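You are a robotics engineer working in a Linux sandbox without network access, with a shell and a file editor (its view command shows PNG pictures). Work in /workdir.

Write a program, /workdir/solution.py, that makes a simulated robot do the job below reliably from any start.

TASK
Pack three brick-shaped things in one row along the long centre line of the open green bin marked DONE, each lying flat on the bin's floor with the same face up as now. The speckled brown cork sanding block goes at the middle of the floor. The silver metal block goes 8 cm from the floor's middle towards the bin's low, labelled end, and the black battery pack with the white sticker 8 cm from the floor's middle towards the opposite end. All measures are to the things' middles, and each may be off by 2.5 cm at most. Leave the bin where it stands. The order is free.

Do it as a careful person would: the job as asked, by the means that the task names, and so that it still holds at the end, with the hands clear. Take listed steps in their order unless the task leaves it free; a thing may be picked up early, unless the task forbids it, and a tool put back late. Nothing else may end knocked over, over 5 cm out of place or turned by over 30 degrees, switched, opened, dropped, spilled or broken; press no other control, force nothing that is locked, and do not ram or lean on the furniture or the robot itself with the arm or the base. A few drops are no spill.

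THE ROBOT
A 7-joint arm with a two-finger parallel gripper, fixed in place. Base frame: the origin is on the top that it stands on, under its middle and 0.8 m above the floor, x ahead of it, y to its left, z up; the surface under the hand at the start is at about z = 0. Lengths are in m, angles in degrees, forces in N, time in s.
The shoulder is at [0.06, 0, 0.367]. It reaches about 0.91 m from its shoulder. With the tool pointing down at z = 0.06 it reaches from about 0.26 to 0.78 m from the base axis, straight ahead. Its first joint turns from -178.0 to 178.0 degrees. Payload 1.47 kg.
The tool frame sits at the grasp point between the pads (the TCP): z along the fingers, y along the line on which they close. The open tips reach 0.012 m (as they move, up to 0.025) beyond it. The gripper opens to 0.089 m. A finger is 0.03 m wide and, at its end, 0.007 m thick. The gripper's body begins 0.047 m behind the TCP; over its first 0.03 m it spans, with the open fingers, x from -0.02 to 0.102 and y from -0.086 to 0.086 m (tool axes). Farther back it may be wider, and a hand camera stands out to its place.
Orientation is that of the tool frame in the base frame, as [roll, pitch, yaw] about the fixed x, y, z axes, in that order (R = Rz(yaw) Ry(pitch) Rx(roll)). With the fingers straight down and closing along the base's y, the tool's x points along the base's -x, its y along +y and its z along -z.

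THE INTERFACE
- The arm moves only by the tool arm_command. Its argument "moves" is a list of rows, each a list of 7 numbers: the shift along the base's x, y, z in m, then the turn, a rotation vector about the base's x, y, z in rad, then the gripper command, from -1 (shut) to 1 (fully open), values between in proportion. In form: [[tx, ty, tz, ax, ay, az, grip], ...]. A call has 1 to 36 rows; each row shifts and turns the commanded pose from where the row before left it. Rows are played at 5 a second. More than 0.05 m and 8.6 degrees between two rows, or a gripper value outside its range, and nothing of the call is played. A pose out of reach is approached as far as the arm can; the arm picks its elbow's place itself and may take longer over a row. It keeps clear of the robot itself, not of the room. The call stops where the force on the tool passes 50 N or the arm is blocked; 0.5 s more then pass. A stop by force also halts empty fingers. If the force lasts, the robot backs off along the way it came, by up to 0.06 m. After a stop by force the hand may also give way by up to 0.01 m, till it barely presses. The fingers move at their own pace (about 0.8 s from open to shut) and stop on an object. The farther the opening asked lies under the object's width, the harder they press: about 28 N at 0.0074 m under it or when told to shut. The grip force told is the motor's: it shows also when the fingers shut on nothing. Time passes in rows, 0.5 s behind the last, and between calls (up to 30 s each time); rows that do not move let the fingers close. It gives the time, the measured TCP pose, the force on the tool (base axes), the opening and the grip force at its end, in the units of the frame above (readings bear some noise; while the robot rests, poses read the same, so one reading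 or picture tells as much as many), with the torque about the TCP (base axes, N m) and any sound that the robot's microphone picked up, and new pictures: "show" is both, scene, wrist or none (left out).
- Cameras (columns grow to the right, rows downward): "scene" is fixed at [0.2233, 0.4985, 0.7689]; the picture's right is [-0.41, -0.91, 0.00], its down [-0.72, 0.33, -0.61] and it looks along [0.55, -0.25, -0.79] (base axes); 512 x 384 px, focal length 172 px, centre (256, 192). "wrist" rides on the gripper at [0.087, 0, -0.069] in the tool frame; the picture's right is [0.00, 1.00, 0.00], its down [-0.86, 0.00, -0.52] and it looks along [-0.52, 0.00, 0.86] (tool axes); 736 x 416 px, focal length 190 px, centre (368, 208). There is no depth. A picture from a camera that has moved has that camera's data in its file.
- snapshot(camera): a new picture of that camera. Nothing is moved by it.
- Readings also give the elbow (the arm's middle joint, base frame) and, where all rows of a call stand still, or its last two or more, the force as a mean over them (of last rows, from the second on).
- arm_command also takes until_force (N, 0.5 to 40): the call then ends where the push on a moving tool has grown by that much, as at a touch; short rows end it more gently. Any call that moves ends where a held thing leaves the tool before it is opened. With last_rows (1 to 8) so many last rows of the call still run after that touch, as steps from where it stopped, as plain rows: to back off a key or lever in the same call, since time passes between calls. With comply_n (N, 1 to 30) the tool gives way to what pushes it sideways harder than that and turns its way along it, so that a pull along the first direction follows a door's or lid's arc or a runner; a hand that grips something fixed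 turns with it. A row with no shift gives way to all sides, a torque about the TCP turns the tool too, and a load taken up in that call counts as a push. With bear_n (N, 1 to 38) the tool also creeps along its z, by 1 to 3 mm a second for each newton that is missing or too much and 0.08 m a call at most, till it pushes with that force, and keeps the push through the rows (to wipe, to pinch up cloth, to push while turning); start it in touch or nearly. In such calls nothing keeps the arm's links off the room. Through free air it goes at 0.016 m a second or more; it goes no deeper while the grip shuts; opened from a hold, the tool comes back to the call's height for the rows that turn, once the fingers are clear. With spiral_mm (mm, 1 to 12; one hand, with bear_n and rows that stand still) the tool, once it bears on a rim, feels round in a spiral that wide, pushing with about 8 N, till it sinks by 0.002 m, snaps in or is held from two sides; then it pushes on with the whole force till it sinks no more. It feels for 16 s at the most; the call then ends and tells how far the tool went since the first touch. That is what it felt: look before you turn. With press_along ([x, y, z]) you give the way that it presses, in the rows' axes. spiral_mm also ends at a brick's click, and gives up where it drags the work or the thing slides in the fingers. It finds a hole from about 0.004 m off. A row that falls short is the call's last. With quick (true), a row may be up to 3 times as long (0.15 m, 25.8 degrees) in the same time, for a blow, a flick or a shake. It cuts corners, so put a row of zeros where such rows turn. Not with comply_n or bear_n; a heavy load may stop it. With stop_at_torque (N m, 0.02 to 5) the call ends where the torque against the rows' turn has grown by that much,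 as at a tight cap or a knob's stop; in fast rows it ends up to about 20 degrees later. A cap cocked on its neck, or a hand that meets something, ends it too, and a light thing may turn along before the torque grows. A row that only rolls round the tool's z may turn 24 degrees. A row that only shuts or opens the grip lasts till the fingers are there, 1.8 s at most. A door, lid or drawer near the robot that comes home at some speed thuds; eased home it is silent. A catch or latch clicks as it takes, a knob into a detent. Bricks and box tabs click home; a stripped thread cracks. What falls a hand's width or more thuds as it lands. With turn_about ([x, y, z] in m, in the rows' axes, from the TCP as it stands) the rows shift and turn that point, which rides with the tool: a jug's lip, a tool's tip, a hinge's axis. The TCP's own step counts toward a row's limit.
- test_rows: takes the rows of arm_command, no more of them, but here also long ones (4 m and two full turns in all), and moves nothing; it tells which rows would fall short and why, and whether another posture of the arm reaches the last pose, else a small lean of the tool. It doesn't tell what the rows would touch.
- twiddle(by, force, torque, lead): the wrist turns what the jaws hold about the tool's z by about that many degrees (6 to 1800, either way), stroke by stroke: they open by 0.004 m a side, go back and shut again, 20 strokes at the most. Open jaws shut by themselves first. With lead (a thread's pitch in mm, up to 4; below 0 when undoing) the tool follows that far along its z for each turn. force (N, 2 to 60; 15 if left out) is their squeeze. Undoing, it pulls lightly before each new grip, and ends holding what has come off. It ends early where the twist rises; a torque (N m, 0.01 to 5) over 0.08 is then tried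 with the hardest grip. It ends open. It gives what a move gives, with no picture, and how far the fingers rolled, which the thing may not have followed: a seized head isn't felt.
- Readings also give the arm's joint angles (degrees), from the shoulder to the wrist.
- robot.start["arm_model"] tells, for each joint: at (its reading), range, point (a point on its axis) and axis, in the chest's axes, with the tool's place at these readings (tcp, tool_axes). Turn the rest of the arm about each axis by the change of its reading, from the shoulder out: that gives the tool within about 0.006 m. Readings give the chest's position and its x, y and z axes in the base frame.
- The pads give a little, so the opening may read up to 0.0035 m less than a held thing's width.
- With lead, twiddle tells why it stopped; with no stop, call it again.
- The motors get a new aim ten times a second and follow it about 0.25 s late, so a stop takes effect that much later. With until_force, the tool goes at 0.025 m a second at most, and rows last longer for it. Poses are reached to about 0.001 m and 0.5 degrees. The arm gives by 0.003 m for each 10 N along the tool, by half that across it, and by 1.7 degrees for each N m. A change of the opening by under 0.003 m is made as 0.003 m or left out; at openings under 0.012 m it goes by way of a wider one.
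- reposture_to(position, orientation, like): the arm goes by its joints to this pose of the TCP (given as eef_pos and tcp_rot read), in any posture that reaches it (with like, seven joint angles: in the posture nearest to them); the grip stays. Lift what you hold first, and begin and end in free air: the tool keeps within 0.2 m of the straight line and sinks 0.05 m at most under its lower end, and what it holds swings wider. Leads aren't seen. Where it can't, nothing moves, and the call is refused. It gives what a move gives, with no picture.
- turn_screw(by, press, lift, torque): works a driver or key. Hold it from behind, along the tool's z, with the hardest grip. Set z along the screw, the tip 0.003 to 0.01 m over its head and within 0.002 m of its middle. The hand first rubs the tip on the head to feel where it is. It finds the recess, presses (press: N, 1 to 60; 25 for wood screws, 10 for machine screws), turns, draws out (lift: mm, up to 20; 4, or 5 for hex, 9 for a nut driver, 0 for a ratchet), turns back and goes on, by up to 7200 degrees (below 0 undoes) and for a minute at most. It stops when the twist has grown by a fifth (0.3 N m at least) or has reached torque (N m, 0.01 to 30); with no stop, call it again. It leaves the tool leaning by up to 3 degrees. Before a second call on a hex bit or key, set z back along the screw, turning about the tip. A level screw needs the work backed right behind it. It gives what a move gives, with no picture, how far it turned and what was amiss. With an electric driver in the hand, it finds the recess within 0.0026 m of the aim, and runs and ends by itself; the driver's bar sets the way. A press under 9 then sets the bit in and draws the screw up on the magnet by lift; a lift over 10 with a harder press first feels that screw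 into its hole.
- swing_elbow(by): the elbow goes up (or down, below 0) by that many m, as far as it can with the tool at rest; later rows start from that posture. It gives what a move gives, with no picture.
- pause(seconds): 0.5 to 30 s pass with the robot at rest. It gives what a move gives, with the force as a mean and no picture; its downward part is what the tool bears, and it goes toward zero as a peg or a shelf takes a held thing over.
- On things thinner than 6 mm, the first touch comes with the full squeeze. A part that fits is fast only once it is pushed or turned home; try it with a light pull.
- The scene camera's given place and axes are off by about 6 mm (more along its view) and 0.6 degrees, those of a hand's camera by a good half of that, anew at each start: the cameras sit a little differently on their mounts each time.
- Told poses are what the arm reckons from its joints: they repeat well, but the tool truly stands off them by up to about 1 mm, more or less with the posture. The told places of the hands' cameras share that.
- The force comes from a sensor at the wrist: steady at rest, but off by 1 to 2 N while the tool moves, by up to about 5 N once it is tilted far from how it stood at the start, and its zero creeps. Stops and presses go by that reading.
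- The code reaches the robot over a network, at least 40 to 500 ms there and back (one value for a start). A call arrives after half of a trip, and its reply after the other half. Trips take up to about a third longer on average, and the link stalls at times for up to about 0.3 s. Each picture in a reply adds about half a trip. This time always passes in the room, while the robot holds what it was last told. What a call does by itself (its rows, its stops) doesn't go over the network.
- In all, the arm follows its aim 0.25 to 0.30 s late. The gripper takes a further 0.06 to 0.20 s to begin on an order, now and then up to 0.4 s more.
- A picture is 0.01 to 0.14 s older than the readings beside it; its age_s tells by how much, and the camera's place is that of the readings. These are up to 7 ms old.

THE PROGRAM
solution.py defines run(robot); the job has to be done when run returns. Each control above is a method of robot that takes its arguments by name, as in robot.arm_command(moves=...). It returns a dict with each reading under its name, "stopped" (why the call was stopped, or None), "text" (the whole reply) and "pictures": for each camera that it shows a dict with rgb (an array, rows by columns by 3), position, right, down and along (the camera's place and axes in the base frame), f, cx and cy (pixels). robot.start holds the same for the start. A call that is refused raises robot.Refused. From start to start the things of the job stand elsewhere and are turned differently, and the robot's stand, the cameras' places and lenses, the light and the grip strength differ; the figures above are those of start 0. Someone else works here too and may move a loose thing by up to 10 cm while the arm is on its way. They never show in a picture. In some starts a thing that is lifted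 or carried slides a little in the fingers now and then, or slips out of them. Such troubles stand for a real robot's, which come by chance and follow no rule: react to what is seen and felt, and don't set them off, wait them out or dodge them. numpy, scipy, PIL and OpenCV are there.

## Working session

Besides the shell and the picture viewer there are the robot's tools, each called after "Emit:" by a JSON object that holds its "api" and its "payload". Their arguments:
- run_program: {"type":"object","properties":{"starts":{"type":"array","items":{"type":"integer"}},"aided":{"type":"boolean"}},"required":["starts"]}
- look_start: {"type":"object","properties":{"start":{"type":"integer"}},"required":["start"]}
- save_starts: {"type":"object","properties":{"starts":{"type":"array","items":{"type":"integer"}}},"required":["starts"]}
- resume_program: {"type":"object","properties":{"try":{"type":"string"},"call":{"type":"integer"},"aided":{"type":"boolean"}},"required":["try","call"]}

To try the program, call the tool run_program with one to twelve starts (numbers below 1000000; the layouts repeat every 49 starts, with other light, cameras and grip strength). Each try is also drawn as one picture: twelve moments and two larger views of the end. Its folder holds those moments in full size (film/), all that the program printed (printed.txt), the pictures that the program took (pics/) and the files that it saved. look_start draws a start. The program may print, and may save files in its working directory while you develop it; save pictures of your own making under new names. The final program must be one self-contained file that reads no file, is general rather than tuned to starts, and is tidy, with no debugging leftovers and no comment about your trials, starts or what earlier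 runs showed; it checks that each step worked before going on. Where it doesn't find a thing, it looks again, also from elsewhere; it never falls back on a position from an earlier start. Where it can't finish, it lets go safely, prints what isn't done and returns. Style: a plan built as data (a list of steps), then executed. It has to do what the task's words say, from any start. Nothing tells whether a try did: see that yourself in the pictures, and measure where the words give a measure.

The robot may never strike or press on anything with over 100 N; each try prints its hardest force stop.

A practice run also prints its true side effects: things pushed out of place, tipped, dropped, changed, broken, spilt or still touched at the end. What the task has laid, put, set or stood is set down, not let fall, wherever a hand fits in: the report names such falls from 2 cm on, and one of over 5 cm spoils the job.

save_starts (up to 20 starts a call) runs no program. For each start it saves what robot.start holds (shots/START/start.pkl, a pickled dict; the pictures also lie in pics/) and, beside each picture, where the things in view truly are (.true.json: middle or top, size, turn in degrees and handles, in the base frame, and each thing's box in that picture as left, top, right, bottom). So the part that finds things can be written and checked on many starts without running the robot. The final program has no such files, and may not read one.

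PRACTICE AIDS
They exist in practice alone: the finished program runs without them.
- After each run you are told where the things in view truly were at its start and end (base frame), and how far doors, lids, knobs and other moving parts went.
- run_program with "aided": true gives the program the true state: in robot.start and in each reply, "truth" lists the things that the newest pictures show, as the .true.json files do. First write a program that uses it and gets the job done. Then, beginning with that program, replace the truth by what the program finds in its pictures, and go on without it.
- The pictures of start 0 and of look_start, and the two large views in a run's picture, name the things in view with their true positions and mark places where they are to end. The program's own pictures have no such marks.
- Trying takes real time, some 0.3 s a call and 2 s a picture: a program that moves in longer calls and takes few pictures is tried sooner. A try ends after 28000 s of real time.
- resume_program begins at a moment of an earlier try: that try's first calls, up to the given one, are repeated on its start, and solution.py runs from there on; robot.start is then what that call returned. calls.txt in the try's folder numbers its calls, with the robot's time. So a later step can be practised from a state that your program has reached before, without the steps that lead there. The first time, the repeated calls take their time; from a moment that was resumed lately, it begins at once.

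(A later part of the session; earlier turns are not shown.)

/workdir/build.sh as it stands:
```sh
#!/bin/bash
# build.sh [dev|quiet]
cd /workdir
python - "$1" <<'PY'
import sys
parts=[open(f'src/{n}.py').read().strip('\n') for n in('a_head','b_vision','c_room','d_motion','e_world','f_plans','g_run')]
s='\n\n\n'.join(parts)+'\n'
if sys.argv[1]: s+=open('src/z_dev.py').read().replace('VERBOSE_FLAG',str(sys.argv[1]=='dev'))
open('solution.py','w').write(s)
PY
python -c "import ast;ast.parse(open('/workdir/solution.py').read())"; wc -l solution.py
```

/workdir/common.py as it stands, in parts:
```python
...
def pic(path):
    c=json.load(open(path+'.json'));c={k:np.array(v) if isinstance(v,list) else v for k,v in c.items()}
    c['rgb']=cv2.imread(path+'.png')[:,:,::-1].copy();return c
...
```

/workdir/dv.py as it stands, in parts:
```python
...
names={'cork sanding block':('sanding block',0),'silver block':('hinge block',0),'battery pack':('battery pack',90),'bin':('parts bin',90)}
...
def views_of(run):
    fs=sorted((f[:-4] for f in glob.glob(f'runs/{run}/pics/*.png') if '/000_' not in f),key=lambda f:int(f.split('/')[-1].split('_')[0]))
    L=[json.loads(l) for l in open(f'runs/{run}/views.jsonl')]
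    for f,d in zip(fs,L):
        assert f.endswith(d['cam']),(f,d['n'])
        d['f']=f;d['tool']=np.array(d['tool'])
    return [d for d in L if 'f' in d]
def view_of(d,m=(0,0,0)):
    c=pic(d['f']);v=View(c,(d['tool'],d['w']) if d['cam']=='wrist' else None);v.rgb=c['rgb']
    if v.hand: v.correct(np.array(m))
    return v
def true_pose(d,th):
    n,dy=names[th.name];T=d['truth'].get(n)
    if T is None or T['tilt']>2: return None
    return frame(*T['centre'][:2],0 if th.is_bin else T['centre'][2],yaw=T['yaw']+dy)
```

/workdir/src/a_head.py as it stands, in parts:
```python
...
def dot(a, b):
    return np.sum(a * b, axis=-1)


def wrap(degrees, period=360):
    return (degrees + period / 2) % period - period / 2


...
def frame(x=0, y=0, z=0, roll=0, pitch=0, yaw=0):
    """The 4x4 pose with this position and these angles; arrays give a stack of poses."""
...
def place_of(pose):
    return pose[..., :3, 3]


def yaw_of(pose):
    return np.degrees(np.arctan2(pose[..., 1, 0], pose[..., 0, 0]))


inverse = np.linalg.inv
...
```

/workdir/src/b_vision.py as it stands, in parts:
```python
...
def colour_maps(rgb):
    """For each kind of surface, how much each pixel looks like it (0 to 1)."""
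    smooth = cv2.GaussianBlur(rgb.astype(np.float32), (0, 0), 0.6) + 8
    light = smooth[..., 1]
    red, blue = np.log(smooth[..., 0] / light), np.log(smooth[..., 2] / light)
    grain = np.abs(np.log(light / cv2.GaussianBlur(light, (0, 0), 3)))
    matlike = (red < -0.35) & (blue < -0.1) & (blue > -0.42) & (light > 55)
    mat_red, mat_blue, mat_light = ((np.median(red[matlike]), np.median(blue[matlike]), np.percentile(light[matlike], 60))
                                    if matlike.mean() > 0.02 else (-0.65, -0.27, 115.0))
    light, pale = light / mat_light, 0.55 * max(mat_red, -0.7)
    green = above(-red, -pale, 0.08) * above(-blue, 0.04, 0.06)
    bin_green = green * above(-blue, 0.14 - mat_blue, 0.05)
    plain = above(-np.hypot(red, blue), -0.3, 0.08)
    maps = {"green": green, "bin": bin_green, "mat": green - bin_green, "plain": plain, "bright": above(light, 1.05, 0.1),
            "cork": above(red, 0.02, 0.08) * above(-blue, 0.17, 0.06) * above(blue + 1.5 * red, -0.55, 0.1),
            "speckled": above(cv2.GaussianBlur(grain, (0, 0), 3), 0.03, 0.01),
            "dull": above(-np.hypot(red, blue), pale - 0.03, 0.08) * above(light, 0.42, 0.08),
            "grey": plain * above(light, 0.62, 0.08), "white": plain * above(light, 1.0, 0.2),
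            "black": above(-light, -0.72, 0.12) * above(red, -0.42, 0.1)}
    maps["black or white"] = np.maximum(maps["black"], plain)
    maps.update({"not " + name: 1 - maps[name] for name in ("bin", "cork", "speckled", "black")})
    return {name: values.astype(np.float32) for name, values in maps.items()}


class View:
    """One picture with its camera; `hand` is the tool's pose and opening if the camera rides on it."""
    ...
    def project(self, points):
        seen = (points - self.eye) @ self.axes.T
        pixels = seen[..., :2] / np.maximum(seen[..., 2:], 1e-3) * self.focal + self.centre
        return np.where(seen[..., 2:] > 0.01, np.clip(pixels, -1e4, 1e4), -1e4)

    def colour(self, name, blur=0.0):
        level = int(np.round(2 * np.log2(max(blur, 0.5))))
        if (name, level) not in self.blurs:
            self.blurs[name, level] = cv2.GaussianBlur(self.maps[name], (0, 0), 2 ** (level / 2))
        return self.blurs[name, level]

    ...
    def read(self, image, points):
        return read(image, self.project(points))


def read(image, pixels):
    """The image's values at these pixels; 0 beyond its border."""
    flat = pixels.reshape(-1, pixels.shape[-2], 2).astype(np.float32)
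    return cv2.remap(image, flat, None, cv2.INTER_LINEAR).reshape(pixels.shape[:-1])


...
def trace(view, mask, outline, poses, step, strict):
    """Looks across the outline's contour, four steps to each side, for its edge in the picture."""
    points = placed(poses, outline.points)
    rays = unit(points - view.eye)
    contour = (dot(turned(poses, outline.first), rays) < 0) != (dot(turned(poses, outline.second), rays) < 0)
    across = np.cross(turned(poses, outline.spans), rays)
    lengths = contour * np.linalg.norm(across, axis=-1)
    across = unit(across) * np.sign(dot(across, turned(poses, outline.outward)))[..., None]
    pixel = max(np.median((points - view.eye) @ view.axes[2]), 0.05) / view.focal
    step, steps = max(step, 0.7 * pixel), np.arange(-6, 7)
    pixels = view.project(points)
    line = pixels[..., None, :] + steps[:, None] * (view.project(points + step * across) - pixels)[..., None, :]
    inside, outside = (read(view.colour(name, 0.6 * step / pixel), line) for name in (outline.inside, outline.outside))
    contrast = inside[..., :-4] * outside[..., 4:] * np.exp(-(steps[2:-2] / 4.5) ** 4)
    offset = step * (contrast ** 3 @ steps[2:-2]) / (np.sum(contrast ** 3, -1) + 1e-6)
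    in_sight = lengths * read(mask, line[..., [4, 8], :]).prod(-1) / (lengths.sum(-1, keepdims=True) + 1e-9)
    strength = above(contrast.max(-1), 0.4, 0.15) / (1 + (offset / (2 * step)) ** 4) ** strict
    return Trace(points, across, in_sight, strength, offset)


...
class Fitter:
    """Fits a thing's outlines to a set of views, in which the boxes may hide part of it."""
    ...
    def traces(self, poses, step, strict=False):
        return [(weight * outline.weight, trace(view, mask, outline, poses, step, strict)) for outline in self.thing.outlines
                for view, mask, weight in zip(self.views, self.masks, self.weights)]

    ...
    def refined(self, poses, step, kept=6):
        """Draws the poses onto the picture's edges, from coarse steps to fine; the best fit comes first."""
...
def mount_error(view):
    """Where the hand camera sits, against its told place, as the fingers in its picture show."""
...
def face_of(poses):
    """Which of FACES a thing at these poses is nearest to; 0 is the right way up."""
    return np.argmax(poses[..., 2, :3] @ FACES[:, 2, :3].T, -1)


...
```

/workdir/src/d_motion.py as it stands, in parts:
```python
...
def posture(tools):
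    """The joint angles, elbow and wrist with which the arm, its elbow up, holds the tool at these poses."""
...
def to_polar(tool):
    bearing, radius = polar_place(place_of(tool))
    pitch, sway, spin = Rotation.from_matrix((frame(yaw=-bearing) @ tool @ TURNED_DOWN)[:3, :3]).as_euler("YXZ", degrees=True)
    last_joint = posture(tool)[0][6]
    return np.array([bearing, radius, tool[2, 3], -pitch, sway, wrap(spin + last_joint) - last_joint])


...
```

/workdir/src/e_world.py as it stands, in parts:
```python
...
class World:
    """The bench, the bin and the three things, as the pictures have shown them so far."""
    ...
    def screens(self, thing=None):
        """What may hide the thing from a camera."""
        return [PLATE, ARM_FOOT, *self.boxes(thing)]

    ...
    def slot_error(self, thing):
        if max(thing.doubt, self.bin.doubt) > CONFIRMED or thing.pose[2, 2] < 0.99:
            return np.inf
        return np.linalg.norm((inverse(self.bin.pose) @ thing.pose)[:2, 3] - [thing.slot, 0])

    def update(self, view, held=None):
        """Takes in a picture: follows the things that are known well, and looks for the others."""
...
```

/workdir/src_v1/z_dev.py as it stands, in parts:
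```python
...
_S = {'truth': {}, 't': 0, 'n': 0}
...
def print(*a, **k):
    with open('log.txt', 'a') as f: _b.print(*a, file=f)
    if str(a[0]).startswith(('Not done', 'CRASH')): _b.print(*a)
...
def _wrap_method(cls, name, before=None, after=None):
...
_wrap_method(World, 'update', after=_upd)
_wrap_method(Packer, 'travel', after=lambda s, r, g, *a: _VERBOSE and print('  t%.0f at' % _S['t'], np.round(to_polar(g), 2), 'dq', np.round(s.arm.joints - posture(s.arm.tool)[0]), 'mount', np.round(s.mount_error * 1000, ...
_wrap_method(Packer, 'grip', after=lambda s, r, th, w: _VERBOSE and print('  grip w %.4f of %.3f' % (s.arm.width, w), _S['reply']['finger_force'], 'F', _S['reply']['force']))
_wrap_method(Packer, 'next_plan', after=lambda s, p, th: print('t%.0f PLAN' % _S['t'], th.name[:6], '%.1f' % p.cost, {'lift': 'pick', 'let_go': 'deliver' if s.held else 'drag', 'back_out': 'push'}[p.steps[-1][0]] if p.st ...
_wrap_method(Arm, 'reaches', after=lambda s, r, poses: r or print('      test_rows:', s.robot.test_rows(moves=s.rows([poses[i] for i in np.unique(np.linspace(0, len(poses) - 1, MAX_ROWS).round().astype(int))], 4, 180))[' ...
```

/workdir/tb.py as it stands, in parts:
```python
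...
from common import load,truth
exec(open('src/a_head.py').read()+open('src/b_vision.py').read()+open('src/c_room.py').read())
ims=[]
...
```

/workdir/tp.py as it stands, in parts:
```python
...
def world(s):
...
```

```bash
cd /workdir && tail -n +101 v/tp_all.txt | grep -E "drag|push|NO PLAN|unknown|None|ASIDE" | cut -c1-140; python - <<'E'
p='src/z_dev.py';s=open(p).read()
a=s.index("_wrap_method(Packer, 'travel'");b=s.index("_wrap_method(Arm, 'reaches'")
s=s[:a]+'''_wrap_method(Packer, 'travel', after=lambda s, r, g, *a: _VERBOSE and print('  t%.0f at' % _S['t'], np.round(to_polar(g), 2), 'dq', np.round(s.arm.joints - posture(s.arm.tool)[0])))
_wrap_method(Packer, 'swing', after=lambda s, r, g: _VERBOSE and print('  t%.0f swung' % _S['t']))
_wrap_method(Packer, 'grip', after=lambda s, r, th, w: _VERBOSE and print('  grip w %.4f of %.3f' % (s.arm.width, w), _S['reply']['finger_force'], 'F', _S['reply']['force']))
def _plan(s, p, th):
    ks = [x[0] for x in p.steps]
    kind = 'pick' if 'lift' in ks else 'deliver' if 'lower' in ks else 'down' if 'put_down_here' in ks else 'push' if 'back_out' in ks else 'drag' if ks else 'err %.4f' % s.world.slot_error(th)
    x = ''
    if 'advance' in ks: x = np.round(to_polar(p.steps[2][1]), 2)
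    if 'lower' in ks:
        rel = inverse(s.world.bin.pose) @ p.steps[ks.index('lower')][1]; x = '%s yaw %.0f face %d %s' % (np.round(rel[:2, 3] * 1000), yaw_of(rel), face_of(rel), 'gate' if ks[0] == 'travel' else 'over')
    if 'slide' in ks:
        o = p.steps[ks.index('slide')][3]; x = '%s move %s %.0f' % (x, np.round(place_of(o - th.pose)[:2], 3), wrap(yaw_of(o) - yaw_of(th.pose)))
    print('t%.0f PLAN' % _S['t'], th.name[:6], '%.1f' % p.cost, kind, x)
_wrap_method(Packer, 'next_plan', after=_plan)
'''+s[b:]
open(p,'w').write(s)
E
./build.sh dev
```

```text
31 cor drag  7.3 R0.78 [  20.   16. -108.] 1.9s move [-0.075 -0.13 ] -30
33 cor drag  7.6 R0.23 [-28.  12. -22.] 1.7s move [0.13  0.075] 30
33 silver block unknown
34 bat drag  5.3 R0.83 [ 37. -17. -21.] 2.5s move [-0.075  0.13 ] 0
35 bat drag  8.9 R0.26 [-20.  -4.  12.] 2.7s move [0.078 0.045] 30
38 sil drag  4.9 R0.82 [40. -4. -5.] 1.8s move [0.   0.15] 0
41 bat drag  4.5 R0.48 [ 0.  0. 30.] 2.5s move [0.15 0.  ] 0
43 cor push 19.5 R0.18 [-23.  -9. -71.] 2.9s move [0.045 0.008] 51
44 cor push 18.6 R0.82 [25.  2.  5.] 4.6s move [0.025 0.016] -43
44 cor drag  7.8 R0.84 [35. 21. 27.] 1.8s move [-0.13   0.075] 0
44 sil drag  6.9 R0.82 [ 37. -16. -20.] 1.8s move [-0.09  0.  ] -30
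1631 solution.py
```

Emit:
{"api": "run_program", "payload": {"starts": [2,3,5], "aided": true}}

```text
start 2: the program ran to its end; ended at 1717 s after 1099 calls; force stops 0; side effects: none; picture: runs/011_start2/film.png
truly, at the start (base frame, m): sanding block middle [0.68, 0.059, 0.015], turned 90.0 degrees; riveted parts bin top [0.41, 0.272, 0.004], turned 71.0 degrees; hinge block middle [0.65, 0.245, 0.011], turned 0.0 degrees; battery pack middle [0.096, 0.276, 0.023], turned -22.0 degrees; parts bin middle [0.41, 0.272, 0.045], turned 71.0 degrees
truly, at the end (base frame, m): sanding block middle [0.414, 0.27, 0.019], turned 71.0 degrees; riveted parts bin top [0.41, 0.272, 0.004], turned 71.0 degrees; hinge block middle [0.586, 0.203, 0.011], turned -105.0 degrees; battery pack middle [0.331, 0.307, 0.027], turned 161.0 degrees; parts bin middle [0.41, 0.272, 0.045], turned 71.0 degrees; upholstery bench first drawer middle [0.47, 0.213, -0.124], slid to 0.011 (shut 0.0, open 0.331)
truly, parts that move: upholstery bench first drawer slides from 0 (shut) to 331 (open) mm: 11 at the start, 11 to 11 on the way, 11 at the end
Not done: the silver block isn't in its place.

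start 3: the program ran to its end; ended at 348 s after 213 calls; force stops 0; side effects: none; picture: runs/011_start3/film.png
truly, at the start (base frame, m): sanding block middle [0.328, 0.081, 0.015], turned -90.0 degrees; riveted parts bin top [0.517, -0.024, 0.004], turned -86.0 degrees; hinge block middle [0.223, -0.158, 0.011], turned 180.0 degrees; battery pack middle [0.558, -0.275, 0.023], turned 132.0 degrees; parts bin middle [0.517, -0.024, 0.045], turned -86.0 degrees; air cell middle [0.43, 0.198, 0.017]; air cell middle [0.63, 0.198, 0.017]; air cell middle [0.23, 0.198, 0.017]; upholstery bench first drawer middle [0.33, -0.213, -0.124], slid to 0.011 (shut 0.0, open 0.331)
truly, at the end (base frame, m): sanding block middle [0.513, -0.025, 0.019], turned -86.0 degrees; riveted parts bin top [0.517, -0.024, 0.004], turned -86.0 degrees; hinge block middle [0.434, -0.03, 0.015], turned -85.0 degrees; battery pack middle [0.603, -0.017, 0.027], turned -176.0 degrees; parts bin middle [0.517, -0.024, 0.045], turned -86.0 degrees; air cell middle [0.43, 0.198, 0.017]; air cell middle [0.63, 0.198, 0.017]; air cell middle [0.23, 0.198, 0.017]; upholstery bench first drawer middle [0.33, -0.213, -0.124], slid to 0.011 (shut 0.0, open 0.331)
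truly, parts that move: upholstery bench first drawer slides from 0 (shut) to 331 (open) mm: 11 at the start, 11 to 11 on the way, 11 at the end

start 5: the program ran to its end; ended at 2135 s after 1378 calls; force stops 3, the hardest at 62 N; side effects: none; picture: runs/011_start5/film.png
truly, at the start (base frame, m): sanding block middle [0.787, 0.09, 0.015], turned 90.0 degrees; riveted parts bin top [0.392, 0.075, 0.004], turned 109.0 degrees; hinge block middle [0.673, 0.241, 0.011], turned 0.0 degrees; battery pack middle [0.007, 0.272, 0.023], turned 126.0 degrees; parts bin middle [0.392, 0.075, 0.045], turned 109.0 degrees; air cell middle [0.37, -0.198, 0.017]; air cell middle [0.57, -0.198, 0.017]; air cell middle [0.171, -0.198, 0.017]; air cell middle [0.77, -0.198, 0.017]
truly, at the end (base frame, m): sanding block middle [0.391, 0.074, 0.019], turned -72.0 degrees; riveted parts bin top [0.392, 0.075, 0.004], turned 109.0 degrees; hinge block middle [0.608, 0.175, 0.011], turned 56.0 degrees; battery pack middle [0.31, 0.048, 0.027], turned -161.0 degrees; parts bin middle [0.392, 0.075, 0.045], turned 109.0 degrees; air cell middle [0.37, -0.198, 0.017]; air cell middle [0.171, -0.198, 0.017]; air cell middle [0.57, -0.198, 0.017]; upholstery bench first drawer middle [0.47, 0.213, -0.124], slid to 0.011 (shut 0.0, open 0.331)
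truly, parts that move: upholstery bench first drawer slides from 0 (shut) to 331 (open) mm: 11 at the start, 11 to 11 on the way, 11 at the end; upholstery bench second drawer slides from 0 (shut) to 331 (open) mm: 0 at the start, 0 to 0 on the way, 0 at the end
Not done: the silver block isn't in its place.
```

```bash
cd /workdir && head -70 runs/011_start2/log.txt | cut -c1-190; echo ......; grep -v "pic\| at \[" runs/011_start5/log.txt | cut -c1-170 | head -50
```

```text
    pic0 S | bin d20 s0.89 (0.402,0.265) | bat d18 s0.79 (0.089,0.268) | cor d24 s0.94 (0.677,0.050) | sil d22 s0.92 (0.648,0.237)
    pic0 W | bin d6 s0.92 (0.409,0.270) | bat d18 s0.79 (0.089,0.268) | cor d7 s0.95 (0.680,0.059) | sil d7 s0.72 (0.650,0.245)
  t5 swung
  t6 at [ 40.53   0.54   0.22 -29.97   1.38 132.61] dq [ 0. -0. -1.  0.  0. -0. -0.]
    pic1 W | bin d4 s0.93 e(-1,-0)1 | bat d18 s0.79 e(-7,-8,-1)-1 | cor d7 s0.95 e(0,-0,0)0 | sil d7 s0.72 e(0,0,0)-2
  t14 at [ 82.03   0.31   0.13 -14.99  -0.49 136.83] dq [-23.   0.  23.  -0.  -3.   0.   2.]
    pic2 W | bin d4 s0.93 e(-1,-0)1 | bat d3 s0.96 e(0,-1,-1)0 | cor d7 s0.95 e(0,-0,0)0 | sil d7 s0.72 e(0,0,0)-2
t15 PLAN batter 9.1 pick [ 83.92   0.28   0.04 -23.76 -39.93  62.5 ]
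  t21 at [ 92.36   0.31   0.09 -29.68 -36.12  52.92] dq [-22.   2.  21.  -2. -12.   6.  13.]
    pic3 W | bin d4 s0.93 e(-1,-0)1 | bat d3 s0.96 e(0,-1,-1)0 | cor d7 s0.95 e(0,-0,0)0 | sil d7 s0.72 e(0,0,0)-2
  grip w 0.0779 of 0.075 20.8 F [-0.4, 0.2, 1.4]
t30 PLAN batter 2.6 deliver [85. -9.] yaw 90 face 0 gate
  t41 at [ 21.36   0.58   0.08 -33.35  32.66 -32.48] dq [ 3.  0. -9. -1.  8.  2. -5.]
    pic4 W | bin d4 s0.93 e(-1,-0)1 | bat d3 s0.96 e(0,-0,-0)1 | cor d7 s0.95 e(0,-0,0)0 | sil d3 s0.94 e(0,1,0)-0
  t47 at [ 47.58   0.41   0.08 -14.11  43.52 -63.07] dq [  8.   1.  -7.  -2.   8.   3. -10.]
      stop: stopped in row 13: the force on the tool changed by as much as was ask [0.3385, 0.3041, 0.0471] F [1.3, -0.4, -0.8] w 0.0779
  t59 at [ 49.59   0.37   0.13  15.    -0.26 -27.99] dq [ 1.  0. -1. -0. -1. -0.  1.]
    pic5 W | bin d5 s0.81 e(-1,-0)0 | bat d3 s0.96 e(-1,-0,-1)0 | cor d7 s0.95 e(0,-0,0)0 | sil d3 s0.94 e(0,1,0)-0
t60 PLAN batter 0.0 err 0.0103 
  t67 at [ 5.43  0.58  0.15 15.    0.    0.  ] dq [ 15.   1. -14.  -1.  17.   1. -12.]
    pic6 W | bin d5 s0.81 e(-1,-0)0 | bat d3 s0.96 e(-1,-0,-1)0 | cor d3 s0.95 e(-0,0,0)0 | sil d4 s0.90 e(-1,0,0)-1
t68 PLAN cork s 0.7 pick [ 5.25  0.62  0.03  0.9   9.96 84.79]
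  t74 at [ 4.13  0.62  0.1   0.71  9.98 85.92] dq [-6.  0.  8.  0. -6. -1.  2.]
    pic7 W | bin d5 s0.81 e(-1,-0)0 | bat d3 s0.96 e(-1,-0,-1)0 | cor d3 s0.96 e(-0,0,0)0 | sil d4 s0.90 e(-1,0,0)-1
  grip w 0.0619 of 0.062 21.5 F [0.3, -0.3, 0.8]
t84 PLAN cork s 0.4 deliver [-5.  0.] yaw -90 face 0 gate
  t87 at [21.08  0.57  0.07  6.29  7.53 49.92] dq [-4.  0.  5. -0. -2. -0. -0.]
    pic8 W | bin d5 s0.81 e(-1,-0)0 | bat d3 s0.96 e(-1,-0,-1)0 | cor d3 s0.96 e(0,0,-1)1 | sil d3 s0.81 e(0,0,0)-1
  t92 at [37.1   0.44  0.07  8.12  5.51 33.92] dq [-8.  0.  9. -0. -0. -1. -1.]
      stop: stopped in row 13: the force on the tool changed by as much as was ask [0.4129, 0.2671, 0.0359] F [-0.3, -0.1, 0.8] w 0.0619
  t101 at [37.04  0.41  0.15 15.    0.08 27.29] dq [-3.  0.  3. -0. -1.  0.  0.]
    pic9 W | bin d4 s0.93 e(-1,-1)0 | bat d3 s0.96 e(-0,-0,-1)1 | cor d3 s0.96 e(-1,0,0)0 | sil d3 s0.81 e(0,0,0)-1
t102 PLAN cork s 0.0 err 0.0042 
  t107 at [21.85  0.6   0.11 15.    0.18 27.67] dq [ 3.  0. -2.  0.  4. -0. -3.]
    pic10 W | bin d4 s0.93 e(-1,-1)0 | bat d3 s0.96 e(-0,-0,-1)1 | cor d3 s0.96 e(-1,0,0)0 | sil d3 s0.74 e(-1,-0,0)-0
t108 PLAN silver 0.7 pick [22.56  0.64  0.03  0.    0.   67.35]
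  t113 at [22.56  0.64  0.1   0.    0.   67.35] dq [-4.  0.  5. -0. -6.  0.  3.]
    pic11 W | bin d4 s0.93 e(-1,-1)0 | bat d3 s0.96 e(-0,-0,-1)1 | cor d3 s0.96 e(-1,0,0)0 | sil d3 s0.82 e(-0,-0,0)0
      stop: stopped in row 2: the force on the tool changed by as much as was aske [0.652, 0.2446, 0.0326] F [-0.6, 0.5, 2.2] w 0.0891
Packing the silver block: stopped in row 2: the force on the tool changed by as much as was asked; the commanded pose now lies on the row's line, as far along as the tool got; planning anew.
  t124 at [21.85  0.6   0.11 15.    0.18 27.67] dq [ 1.  0. -1.  0.  2. -0. -1.]
    pic12 W | bin d4 s0.93 e(-1,-1)0 | bat d3 s0.96 e(-0,-0,-1)1 | cor d3 s0.96 e(-1,0,0)0 | sil d3 s0.83 e(-1,-1,0)-0
t126 PLAN silver 0.8 pick [22.01  0.7   0.03  3.34  9.43 70.42]
  t129 at [21.07  0.7   0.1   3.18  9.49 71.37] dq [ -7.   1.  13.   0. -14.  -0.   5.]
    pic13 W | bin d4 s0.93 e(-1,-1)0 | bat d3 s0.96 e(-0,-0,-1)1 | cor d3 s0.96 e(-1,0,0)0 | sil d3 s0.85 e(-1,-1,0)-0
  grip w 0.0700 of 0.070 21.0 F [0.1, -0.2, 0.5]
t139 PLAN silver 0.2 deliver [-85.   0.] yaw 90 face 0 gate
  t145 at [ 22.02   0.57   0.07   7.83  -6.55 -40.24] dq [ 21.   3. -21.  -0.  28.   0. -19.]
    pic14 W | bin d4 s0.93 e(-1,-1)0 | bat d3 s0.96 e(-0,-0,-1)1 | cor d3 s0.96 e(-1,0,0)0 | sil d3 s0.85 e(5,-3,15)-0
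Packing the silver block: the silver block has slid in the fingers; planning anew.
t146 PLAN silver 0.0 down 
      stop: stopped in row 12: the force on the tool changed by as much as was ask [0.5851, 0.2112, 0.0293] F [-0.2, 0.4, -1.1] w 0.07
  t156 swung
  t157 at [ 22.13   0.53   0.13  15.    -0.2  -27.75] dq [ 1.  0. -1. -0.  1.  0. -1.]
    pic15 W | bin d4 s0.93 e(-1,-1)0 | bat d3 s0.96 e(-0,-0,-1)1 | cor d3 s0.96 e(-1,0,0)0 | sil d14 s0.65 e(-1,-1,0)-1
  t163 at [21.87  0.47  0.3  30.   -0.   -0.  ] dq [ 2.  0. -2. -0. -1. -0.  1.]
    pic16 W | bin d4 s0.93 e(-1,-1)0 | bat d3 s0.96 e(-0,-0,-1)1 | cor d3 s0.96 e(-1,0,0)0 | sil d14 s0.65 e(-1,-1,0)-1
t164 PLAN silver 0.7 pick [ 21.56   0.57   0.04 -20.24   7.9  -38.61]
  t171 at [ 20.63   0.6    0.11 -20.36   7.58 -37.74] dq [ 3.  0. -5. -0.  5.  0. -3.]
    pic17 W | bin d4 s0.93 e(-1,-1)0 | bat d3 s0.96 e(-0,-0,-1)1 | cor d3 s0.96 e(-1,0,0)0 | sil d3 s0.79 e(-2,-2,15)1
Packing the silver block: the fingers didn't close squarely on the silver block; planning anew.
  t185 at [21.79  0.52  0.13 15.    0.   -0.  ] dq [ 1.  0. -1. -0.  1. -0. -1.]
    pic18 W | bin d4 s0.93 e(-1,-1)0 | bat d3 s0.96 e(-0,-0,-1)1 | cor d3 s0.96 e(-1,0,0)0 | sil d14 s0.61 e(-1,0,0)-1
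  t191 at [21.23  0.46  0.3  30.   -0.    0.  ] dq [ 1.  0. -1. -0. -1. -0.  0.]
    pic19 W | bin d4 s0.93 e(-1,-1)0 | bat d3 s0.96 e(-0,-0,-1)1 | cor d3 s0.96 e(-1,0,0)0 | sil d14 s0.61 e(-1,0,0)-1
t192 PLAN silver 0.7 pick [ 21.16   0.57   0.04 -19.87   4.72 -41.52]
  t199 at [ 20.6    0.59   0.11 -19.92   4.53 -41.  ] dq [ 4.  0. -6. -0.  5.  0. -3.]
    pic20 W | bin d4 s0.93 e(-1,-1)0 | bat d3 s0.96 e(-0,-0,-1)1 | cor d3 s0.96 e(-1,0,0)0 | sil d4 s0.66 e(11,-3,14)7
Packing the silver block: the silver block isn't where it was; planning anew.
  t205 at [20.49  0.53  0.13 15.    0.   -0.  ] dq [ 1.  0. -1. -0.  1. -0. -1.]
......
  t8 swung
  grip w 0.0757 of 0.075 27.8 F [1.0, 1.7, 1.0]
t36 PLAN batter 0.3 deliver [85. -0.] yaw 90 face 0 gate
Packing the battery pack: the battery pack has slid in the fingers; planning anew.
t46 PLAN batter 0.5 deliver [85. -0.] yaw 90 face 0 gate
Packing the battery pack: the battery pack has slid in the fingers; planning anew.
t50 PLAN batter 10.8 deliver [ 649. -217.] yaw 16 face 2 over
      stop: stopped in row 12: the force on the tool changed by as much as was ask [-0.3051, 0.0871, 0.0485] F [0.4, 0.4, -1.5] w 0.0751
Going for a look: it found no way there; nothing moved.
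Going for a look: it found no way there; nothing moved.
Going for a look: it found no way there; nothing moved.
Going for a look: it found no way there; nothing moved.
Going for a look: it found no way there; nothing moved.
Going for a look: it found no way there; nothing moved.
Going for a look: it found no way there; nothing moved.
  grip w 0.0751 of 0.075 27.7 F [0.0, 0.7, 0.1]
t121 PLAN batter 10.3 deliver [ 609. -387.] yaw 137 face 2 over
Packing the battery pack: the battery pack has slid in the fingers; planning anew.
t122 PLAN batter 10.3 deliver [ 609. -387.] yaw 137 face 2 over
      stop: stopped in row 10: the force on the tool changed by as much as was ask [-0.306, 0.2564, 0.032] F [0.0, -0.1, 0.6] w 0.0751
Going for a look: it found no way there; nothing moved.
Going for a look: it found no way there; nothing moved.
Going for a look: it found no way there; nothing moved.
Going for a look: it found no way there; nothing moved.
Going for a look: it found no way there; nothing moved.
Going for a look: it found no way there; nothing moved.
Going for a look: it found no way there; nothing moved.
Going for a look: it found no way there; nothing moved.
Going for a look: it found no way there; nothing moved.
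Going for a look: it found no way there; nothing moved.
  grip w 0.0747 of 0.075 27.7 F [-0.5, 0.6, -0.3]
t192 PLAN batter 0.3 deliver [85. -0.] yaw 90 face 0 gate
Packing the battery pack: there is no way to that pose; planning anew.
t192 PLAN batter 4.3 deliver [85. -0.] yaw 90 face 0 over
Packing the battery pack: the battery pack has slid in the fingers; planning anew.
t194 PLAN batter 0.4 deliver [85. -0.] yaw 90 face 0 gate
Packing the battery pack: there is no way to that pose; planning anew.
t194 PLAN batter 4.4 deliver [85. -0.] yaw 90 face 0 over
Packing the battery pack: there is no way to that pose; planning anew.
t198 PLAN batter 0.1 deliver [ 609. -386.] yaw -43 face 0 over
      stop: stopped in row 12: the force on the tool changed by as much as was ask [-0.3163, 0.2353, 0.0426] F [-0.7, 1.1, 0.2] w 0.0747
  grip w 0.0751 of 0.075 28.4 F [-0.8, 0.2, -0.7]
t230 PLAN batter 5.0 deliver [90. -0.] yaw 90 face 0 over
Packing the battery pack: the battery pack has slid in the fingers; planning anew.
t231 PLAN batter 0.5 deliver [85. -0.] yaw 90 face 0 gate
Packing the battery pack: there is no way to that pose; planning anew.
t231 PLAN batter 4.5 deliver [85. -0.] yaw 90 face 0 over
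Packing the battery pack: there is no way to that pose; planning anew.
t235 PLAN batter 0.0 deliver [ 610. -386.] yaw -44 face 0 over
      stop: stopped in row 11: the force on the tool changed by as much as was ask [-0.31, 0.2512, 0.0312] F [-0.3, 1.6, 0.0] w 0.0751
```

```bash
cd /workdir && export OMP_NUM_THREADS=1 && cat > crop.py <<'E'
# crop.py run thing out n1 n2 ... : crops around the thing with the true outline
exec(open('dv.py').read())
run,name,out=sys.argv[1:4];ns=list(map(int,sys.argv[4:]))
W=World();th=[t for t in W.things if t.name.startswith(name)][0]
V={d['n']:d for d in views_of(run)};ims=[]
for n in ns:
    d=V[n];v=view_of(d);T=d['truth'].get(names[th.name][0])
    if T is None: print(n,'no truth');continue
    c=v.project(np.array([T['centre']]))[0];r=int(max(40,0.75*th.size[0]*v.focal/((np.array(T['centre'])-v.eye)@v.axes[2])))
    im=cv2.getRectSubPix(v.rgb[:,:,::-1].copy(),(2*r,2*r),tuple(map(float,c)));im=cv2.resize(im,(300,300),interpolation=cv2.INTER_CUBIC)
    cv2.putText(im,'%d z%.3f t%.0f'%(n,T['centre'][2],T['tilt']),(4,16),0,.5,(0,255,255),1);ims.append(im)
while len(ims)%4: ims.append(ims[0]*0)
cv2.imwrite(out,np.vstack([np.hstack(ims[i:i+4]) for i in range(0,len(ims),4)]))
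E
python crop.py 011_start2 sil v/a.png 10 11 13 14 15 16 17 20; grep -n "pic[3-9] " runs/011_start5/log.txt | cut -c1-150 | head; python crop.py 011_start5 bat v/b.png 3 4 5 6
```

```text
10:    pic3 W | bin d4 s0.85 | bat d3 s0.75 e(-1,-0,-1)-1 | cor d12 s0.85 e(-2,5,0)-0 | sil d8 s0.89 e(-2,3,0)-1
14:    pic4 W | bin d4 s0.85 e(-2,0)-0 | bat d3 s0.75 e(-3,-1,-6)-1 | cor d12 s0.85 e(-2,5,0)-0 | sil d8 s0.89 e(-2,3,0)-1
18:    pic5 W | bin d4 s0.85 e(-2,0)-0 | bat d3 s0.75 e(-3,-0,-11)-0 TILT18 | cor d12 s0.85 e(-2,5,0)-0 | sil d8 s0.89 e(-2,3,0)-1
21:    pic6 W | bin d4 s0.85 e(-2,0)-0 | bat d3 s0.75 e(-3,-0,-11)-0 TILT18 | cor d12 s0.85 e(-2,5,0)-0 | sil d8 s0.89 e(-2,3,0)-1
29:    pic7 W | bin d4 s0.85 | bat d14 s0.00 e(17,-23,-1)6 TILT92 | cor d12 s0.85 e(-2,5,0)-0 | sil d8 s0.89 e(-2,3,0)-1
34:    pic8 W | bin d4 s0.85 | bat d14 s0.00 e(17,-23,-1)6 TILT92 | cor d12 s0.85 e(-2,5,0)-0 | sil d8 s0.89 e(-2,3,0)-1
37:    pic9 W | bin d4 s0.85 | bat d4 s0.83 e(1,0,-3)7 TILT92 | cor d12 s0.85 e(-2,5,0)-0 | sil d8 s0.89 e(-2,3,0)-1
```

View /workdir/v/a.png

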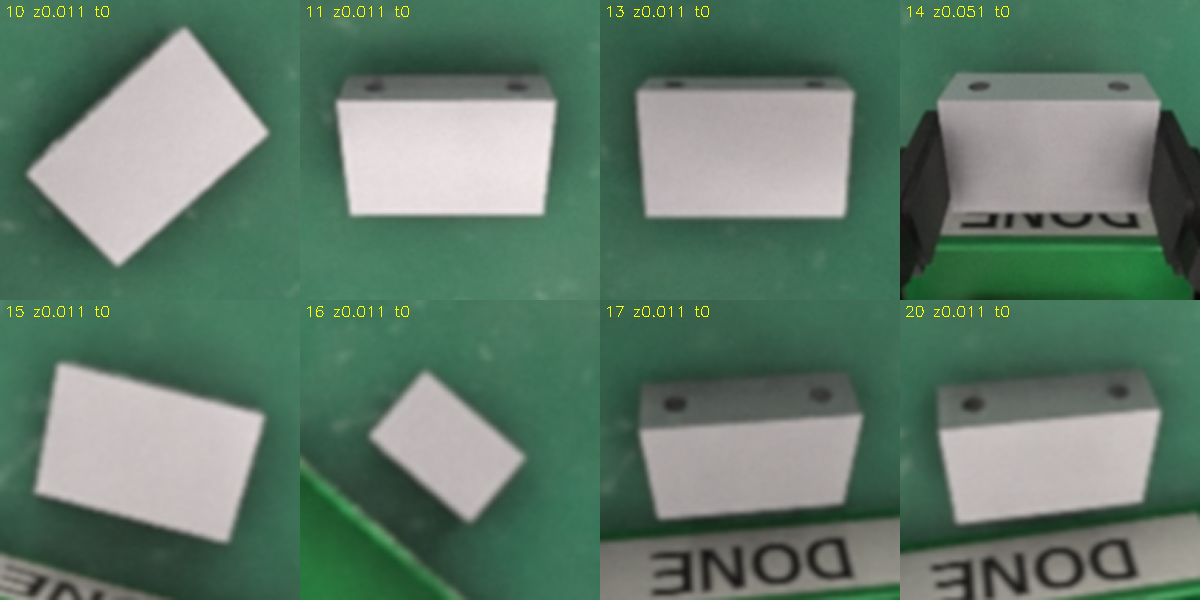

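View /workdir/v/b.png

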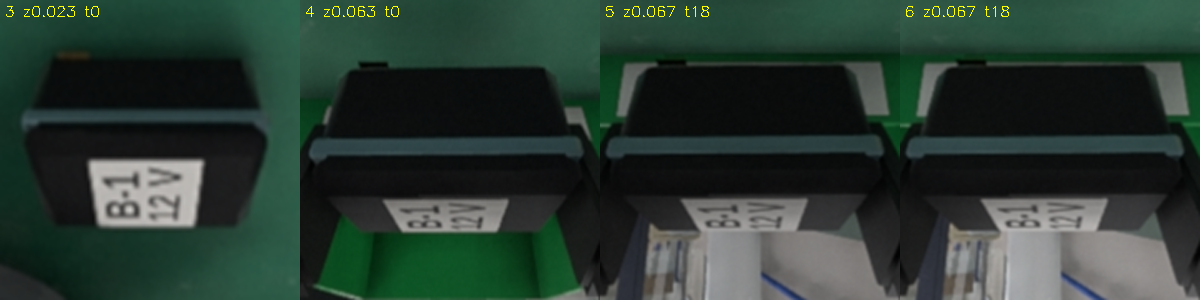

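```bash
cd /workdir && export OMP_NUM_THREADS=1 && cat ev1.py; ls runs; python - <<'E'
exec(open('dv.py').read())
W=World();th=W.bricks[2]
V={d['n']:d for d in views_of('011_start2')}
ms=[mount_error(view_of(V[n])) for n in (1,2,3,5,6)];m=np.median(ms,0);print(m)
for n in (10,11,15,16,17):
    d=V[n];v=view_of(d,m);P=true_pose(d,th)
    F=Fitter(th,[v],place_of(P),[]);t=F.traces(P[None],.0012,True)[0][1]
    k=t.in_sight[0]>0;px=np.linalg.norm(place_of(P)-v.eye)/v.focal
    print(n,'px %.1fmm'%(px*1e3),'mean offset px %.2f'%(t.offset[0][k].mean()/px),'str %.2f'%t.strength[0][k].mean(), 'loose %.2f'%F.traces(P[None],.0012,False)[0][1].strength[0][k].mean())
E
```

```text
# local fits on run pictures, from the truth
exec(open('dv.py').read())
import pickle
R={}
for r in sorted(glob.glob('runs/010_*')):
    V=[d for d in views_of(r[5:]) if d['cam']=='wrist'];seen=set();U=[]
    for d in V:
        k=tuple(np.round(d['tool'][:3,:].ravel()*[3,3,3,30]*1 if 0 else (d['tool'][:3]*[3,3,3,30]).ravel()))
        if k not in seen: seen.add(k);U.append(d)
    ms=[mount_error(View(pic(d['f']),(d['tool'],d['w']))) for d in U[:8] if not d['held']]
    m=np.median(ms,0);print(r,len(U),'mount',m*1000,'sd',np.std(ms,0)*1000)
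    W=World()
    for d in U:
        v=view_of(d,m)
        for th in W.things:
            T=true_pose(d,th)
            if T is not None: th.pose=T
        for th in W.things:
            T=true_pose(d,th)
            if T is None or T[2,3]>.04: continue
            F=Fitter(th,[v],place_of(T),W.screens(th));t0=time.time()
            f=F.refined((T@frame(.003,-.002,yaw=2))[None],.002)[0]
            if f.in_sight>.3: R.setdefault(th.name,[]).append((f.support,f.in_sight,f.doubt*1000,np.linalg.norm(place_of(f.pose-T))*1000,abs(wrap(yaw_of(f.pose)-yaw_of(T))),np.linalg.norm(v.eye-place_of(T)),time.time()-t0,d['f']))
pickle.dump(R,open('v/ev1.pkl','wb'))
for n,L in R.items():
    A=np.array([l[:-1] for l in L]);print(n,len(A))
    for lo,hi in((0,5),(5,8),(8,99)):
        B=A[(A[:,2]>=lo)&(A[:,2]<hi)]
        if len(B): print('  doubt',lo,hi,len(B),'support',np.percentile(B[:,0],[0,5,25,50]),'err',np.percentile(B[:,3],[50,90,100]),'yaw',np.percentile(B[:,4],[50,90,100]),'t %.3f'%B[:,6].mean())
    for l in sorted(L)[:4]: print('    ',np.array(l[:-2]),l[-1][5:])
004_start0
005_start20
006_start20
007_start8
008_start1
009_start13
009_start2
009_start24
009_start3
009_start5
009_start9
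010_start13
010_start2
010_start24
010_start3
010_start5
010_start9
011_start2
011_start3
011_start5
[ 0.002  0.001 -0.006]
10 px 1.0mm mean offset px 1.57 str 0.79 loose 1.00
11 px 1.0mm mean offset px 1.45 str 0.87 loose 1.00
15 px 1.1mm mean offset px 1.44 str 0.70 loose 0.96
16 px 2.1mm mean offset px 1.58 str 0.37 loose 0.91
17 px 1.0mm mean offset px 1.23 str 0.82 loose 1.00
```

```bash
cd /workdir && export OMP_NUM_THREADS=1 && cat > ev1.py <<'E'
# local fits on run pictures, from the truth
exec(open('dv.py').read())
import pickle
R={}
runs=sorted(r for a in (sys.argv[1:] or ['010_*','011_*']) for r in glob.glob('runs/'+a))
for r in runs:
    V=[d for d in views_of(r[5:]) if d['cam']=='wrist'];seen=set();U=[]
    for d in V:
        k=tuple(np.round((d['tool'][:3]*[2,2,2,20]).ravel()))
        if k not in seen: seen.add(k);U.append(d)
    U=U[:30]
    ms=[mount_error(View(pic(d['f']),(d['tool'],d['w']))) for d in U[:8] if not d['held']]
    m=np.median(ms,0);print(r,len(U),'mount',m*1000,'sd',np.std(ms,0)*1000)
    W=World()
    for d in U:
        v=view_of(d,m)
        for th in W.things:
            T=true_pose(d,th)
            if T is not None: th.pose=T
        for th in W.things:
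            T=true_pose(d,th)
            if T is None or T[2,3]>.04: continue
            F=Fitter(th,[v],place_of(T),W.screens(th));t0=time.time()
            f=F.refined((T@frame(.003,-.002,yaw=2))[None],.002)[0]
            t=F.traces(f.pose[None],.0012)[0][1];w=(t.in_sight*t.strength)[0];px=np.linalg.norm(place_of(T)-v.eye)/v.focal
            if f.in_sight>.3: R.setdefault(th.name,[]).append((f.support,f.in_sight,f.doubt*1000,np.linalg.norm(place_of(f.pose-T))*1000,abs(wrap(yaw_of(f.pose)-yaw_of(T))),np.linalg.norm(v.eye-place_of(T)),1000*(t.offset[0]@w)/(w.sum()+1e-9),d['f']))
pickle.dump(R,open('v/ev1.pkl','wb'))
for n,L in R.items():
    A=np.array([l[:-1] for l in L]);print(n,len(A))
    for lo,hi in((0,4),(4,8),(8,99)):
        B=A[(A[:,2]>=lo)&(A[:,2]<hi)]
        if len(B): print('  doubt',lo,hi,len(B),'support',np.percentile(B[:,0],[0,5,25,50]),'err',np.percentile(B[:,3],[50,90,100]).round(1),'yaw',np.percentile(B[:,4],[50,90,100]).round(1),'bias',np.percentile(B[:,6],[10,50,90]).round(1))
E
python ev1.py
python - <<'E'
p='src/b_vision.py';s=open(p).read()
s=s.replace('''    inside, outside = (read(view.colour(name, 0.6 * step / pixel), line) for name in (outline.inside, outline.outside))
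    contrast = inside[..., :-4] * outside[..., 4:] * np.exp(-(steps[2:-2] / 4.5) ** 4)
    offset = step * (contrast ** 3 @ steps[2:-2]) / (np.sum(contrast ** 3, -1) + 1e-6)
''','''    inside, outside, shades = (read(view.colour(name, 0.6 * step / pixel), line) for name in (outline.inside, outline.outside, "rgb"))
    contrast = inside[..., :-4] * outside[..., 4:] * np.exp(-(steps[2:-2] / 4.5) ** 4)
    slope = shades[..., 3:-1, :] - shades[..., 1:-3, :]
    edge = contrast ** 2 * (dot(slope, slope) + 10)
    offset = step * (edge @ steps[2:-2]) / (np.sum(edge, -1) + 1e-6)
''')
s=s.replace('''.reshape(pixels.shape[:-1])''','''.reshape(pixels.shape[:-1] + image.shape[2:])''')
s=s.replace('''    maps["black or white"] = np.maximum(maps["black"], plain)
''','''    maps.update({"rgb": rgb, "black or white": np.maximum(maps["black"], plain)})
''')
open(p,'w').write(s)
E
python ev1.py
```

```text
runs/010_start13 30 mount [ 0.918  1.133 -6.699] sd [0.321 0.447 0.449]
runs/010_start2 14 mount [ 1.584  1.092 -6.489] sd [0.506 0.301 0.482]
runs/010_start24 30 mount [-0.167  0.735 -3.674] sd [0.645 0.337 0.531]
runs/010_start3 17 mount [ 4.135  1.831 -0.669] sd [3.785 1.108 2.041]
runs/010_start5 13 mount [-2.822  1.035  2.841] sd [0.679 0.346 0.581]
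runs/010_start9 13 mount [ 3.67  -1.3   -8.569] sd [0.317 0.11  0.646]
runs/011_start2 30 mount [ 1.765  1.153 -6.322] sd [0.456 0.483 0.628]
runs/011_start3 30 mount [ 3.896  2.189 -1.124] sd [0.247 0.381 0.331]
runs/011_start5 30 mount [-2.969  0.827  1.451] sd [4.956 3.098 5.457]
bin 135
  doubt 4 8 93 support [0.541 0.643 0.794 0.927] err [1.4 2.7 8.8] yaw [0.4 0.8 1.9] bias [-0.5  0.   0.7]
  doubt 8 99 42 support [0.586 0.614 0.711 0.866] err [1.4 3.  6.8] yaw [0.5 0.9 3.3] bias [-0.3  0.   0.5]
battery pack 103
  doubt 0 4 52 support [0.716 0.751 0.898 0.97 ] err [0.9 1.9 2.7] yaw [0.5 1.3 1.8] bias [-0.4 -0.1  0.6]
  doubt 4 8 27 support [0.639 0.645 0.686 0.741] err [2.5 4.1 5.9] yaw [1.3 4.1 5.5] bias [-1.5 -0.7 -0.1]
  doubt 8 99 24 support [0.498 0.561 0.636 0.708] err [ 3.9  6.3 19. ] yaw [2.2 5.1 6.9] bias [-1.4 -0.3  0.1]
cork sanding block 124
  doubt 0 4 53 support [0.916 0.948 0.957 0.96 ] err [1.3 2.6 4.3] yaw [0.3 0.8 1.2] bias [-0.4 -0.1  0.5]
  doubt 4 8 44 support [0.682 0.716 0.916 0.944] err [1.9 3.9 6.4] yaw [0.4 1.1 1.7] bias [-0.9 -0.3  0. ]
  doubt 8 99 27 support [0.576 0.62  0.833 0.91 ] err [ 3.2  8.1 12. ] yaw [0.8 3.3 6.9] bias [-0.7 -0.2  0.4]
silver block 120
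  doubt 0 4 58 support [0.612 0.712 0.836 0.901] err [1.  2.2 4.1] yaw [0.4 0.8 1.7] bias [0.3 1.  1.7]
  doubt 4 8 50 support [0.333 0.422 0.872 0.908] err [2.  3.3 4.8] yaw [0.4 1.2 1.8] bias [0.3 1.  1.7]
  doubt 8 99 12 support [0.355 0.467 0.591 0.88 ] err [ 4.2 32.3 32.7] yaw [1.4 3.9 4. ] bias [0.1 0.6 1.5]
runs/010_start13 30 mount [ 1.048  1.182 -7.51 ] sd [0.273 0.419 0.265]
runs/010_start2 14 mount [ 1.574  1.084 -6.742] sd [0.381 0.262 0.244]
runs/010_start24 30 mount [-0.432  0.621 -4.587] sd [0.534 0.237 0.363]
runs/010_start3 17 mount [ 4.188  1.704 -1.753] sd [4.162 1.279 2.04 ]
runs/010_start5 13 mount [-2.678  1.146  2.007] sd [0.524 0.329 0.454]
runs/010_start9 13 mount [ 3.778 -1.404 -9.243] sd [0.313 0.06  0.378]
runs/011_start2 30 mount [ 1.912  1.095 -6.614] sd [0.394 0.424 0.448]
runs/011_start3 30 mount [ 4.126  2.039 -1.795] sd [0.139 0.362 0.155]
runs/011_start5 30 mount [-2.913  0.77   1.647] sd [4.537 2.782 5.065]
bin 133
  doubt 4 8 93 support [0.545 0.637 0.799 0.925] err [1.3 3.  9.4] yaw [0.3 0.9 2. ] bias [-0.5 -0.   0.3]
  doubt 8 99 40 support [0.592 0.608 0.701 0.867] err [1.4 3.8 5.5] yaw [0.5 1.  3. ] bias [-0.3 -0.   0.3]
battery pack 105
  doubt 0 4 52 support [0.719 0.752 0.913 0.967] err [1.2 2.4 3. ] yaw [0.6 0.8 1.5] bias [-0.5  0.   0.4]
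  doubt 4 8 30 support [0.646 0.682 0.737 0.765] err [2.5 3.8 6.1] yaw [1.  2.8 4.4] bias [-0.8 -0.3  0.1]
  doubt 8 99 23 support [0.524 0.536 0.653 0.769] err [ 3.6  7.  19.6] yaw [1.  2.8 6.3] bias [-0.6  0.   0.3]
cork sanding block 123
  doubt 0 4 53 support [0.909 0.942 0.957 0.959] err [1.2 2.7 4.9] yaw [0.3 0.9 1.2] bias [-0.3  0.   0.3]
  doubt 4 8 43 support [0.656 0.751 0.908 0.945] err [2.7 4.2 6.7] yaw [0.4 0.9 1.6] bias [-1.  -0.3  0.1]
  doubt 8 99 27 support [0.579 0.771 0.885 0.912] err [ 3.4  7.9 17.4] yaw [0.7 2.  4.6] bias [-0.6 -0.1  0.2]
silver block 119
  doubt 0 4 58 support [0.772 0.868 0.941 0.951] err [1.  2.4 4.8] yaw [0.4 0.8 1.2] bias [-0.2  0.5  0.8]
  doubt 4 8 50 support [0.609 0.721 0.931 0.951] err [2.2 4.  4.8] yaw [0.2 0.6 1. ] bias [-0.2  0.4  1. ]
  doubt 8 99 11 support [0.405 0.477 0.731 0.897] err [ 5.5 24.6 24.8] yaw [1.1 1.9 2.9] bias [0.  0.2 0.8]
```

```bash
cd /workdir && export OMP_NUM_THREADS=1 && for t in 0.0026 0.004; do sed -i -E "s/tip_reach\(opening\) - 0.00[0-9]+$/tip_reach(opening) - $t/" src/b_vision.py; echo == $t; python ev1.py | grep -E "doubt (0 4|4 8)" | cut -c1-110; done; grep -n "tip_reach(opening) -" src/b_vision.py
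```

```text
== 0.0026
  doubt 4 8 94 support [0.526 0.639 0.804 0.917] err [ 1.4  2.8 10.2] yaw [0.3 0.9 2. ] bias [-0.7 -0.3  0.1]
  doubt 0 4 52 support [0.727 0.757 0.909 0.965] err [1.1 2.2 2.5] yaw [0.5 0.8 1.6] bias [-0.6 -0.1  0.2]
  doubt 4 8 30 support [0.643 0.652 0.735 0.765] err [2.3 3.8 5.7] yaw [1.  2.9 4.5] bias [-0.9 -0.4  0. ]
  doubt 0 4 53 support [0.889 0.939 0.957 0.96 ] err [1.2 2.4 4.7] yaw [0.3 0.9 1.2] bias [-0.5 -0.1  0.2]
  doubt 4 8 43 support [0.646 0.724 0.897 0.944] err [2.5 4.  6.3] yaw [0.4 1.  1.5] bias [-1.1 -0.4 -0. ]
  doubt 0 4 58 support [0.757 0.866 0.944 0.954] err [0.8 2.1 4.5] yaw [0.4 0.8 1.2] bias [-0.3  0.4  0.7]
  doubt 4 8 50 support [0.623 0.73  0.932 0.953] err [1.9 3.5 4.3] yaw [0.2 0.6 1.1] bias [-0.2  0.3  0.9]
== 0.004
  doubt 4 8 93 support [0.549 0.635 0.782 0.919] err [1.4 3.3 8.5] yaw [0.3 0.9 2.1] bias [-0.3  0.2  0.6]
  doubt 0 4 52 support [0.709 0.746 0.911 0.968] err [1.4 2.7 3.4] yaw [0.5 0.8 1.4] bias [-0.4  0.1  0.5]
  doubt 4 8 30 support [0.646 0.682 0.739 0.767] err [2.8 4.7 6.6] yaw [1.  2.7 4.3] bias [-0.8 -0.2  0.2]
  doubt 0 4 53 support [0.925 0.945 0.955 0.959] err [1.4 3.1 5.2] yaw [0.3 0.8 1.2] bias [-0.2  0.2  0.5]
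  doubt 4 8 43 support [0.668 0.767 0.915 0.944] err [2.8 4.8 7.1] yaw [0.4 0.9 1.6] bias [-0.9 -0.2  0.1]
  doubt 0 4 58 support [0.789 0.868 0.937 0.947] err [1.3 2.6 5.1] yaw [0.4 0.8 1.3] bias [-0.1  0.6  0.9]
  doubt 4 8 50 support [0.597 0.713 0.928 0.948] err [2.6 4.6 5.7] yaw [0.3 0.6 1. ] bias [-0.1  0.5  1. ]
60:    size, tip = np.array([FINGER_WIDTH + 0.002, FINGER_THICKNESS, 0.012]), tip_reach(opening) - 0.004
```

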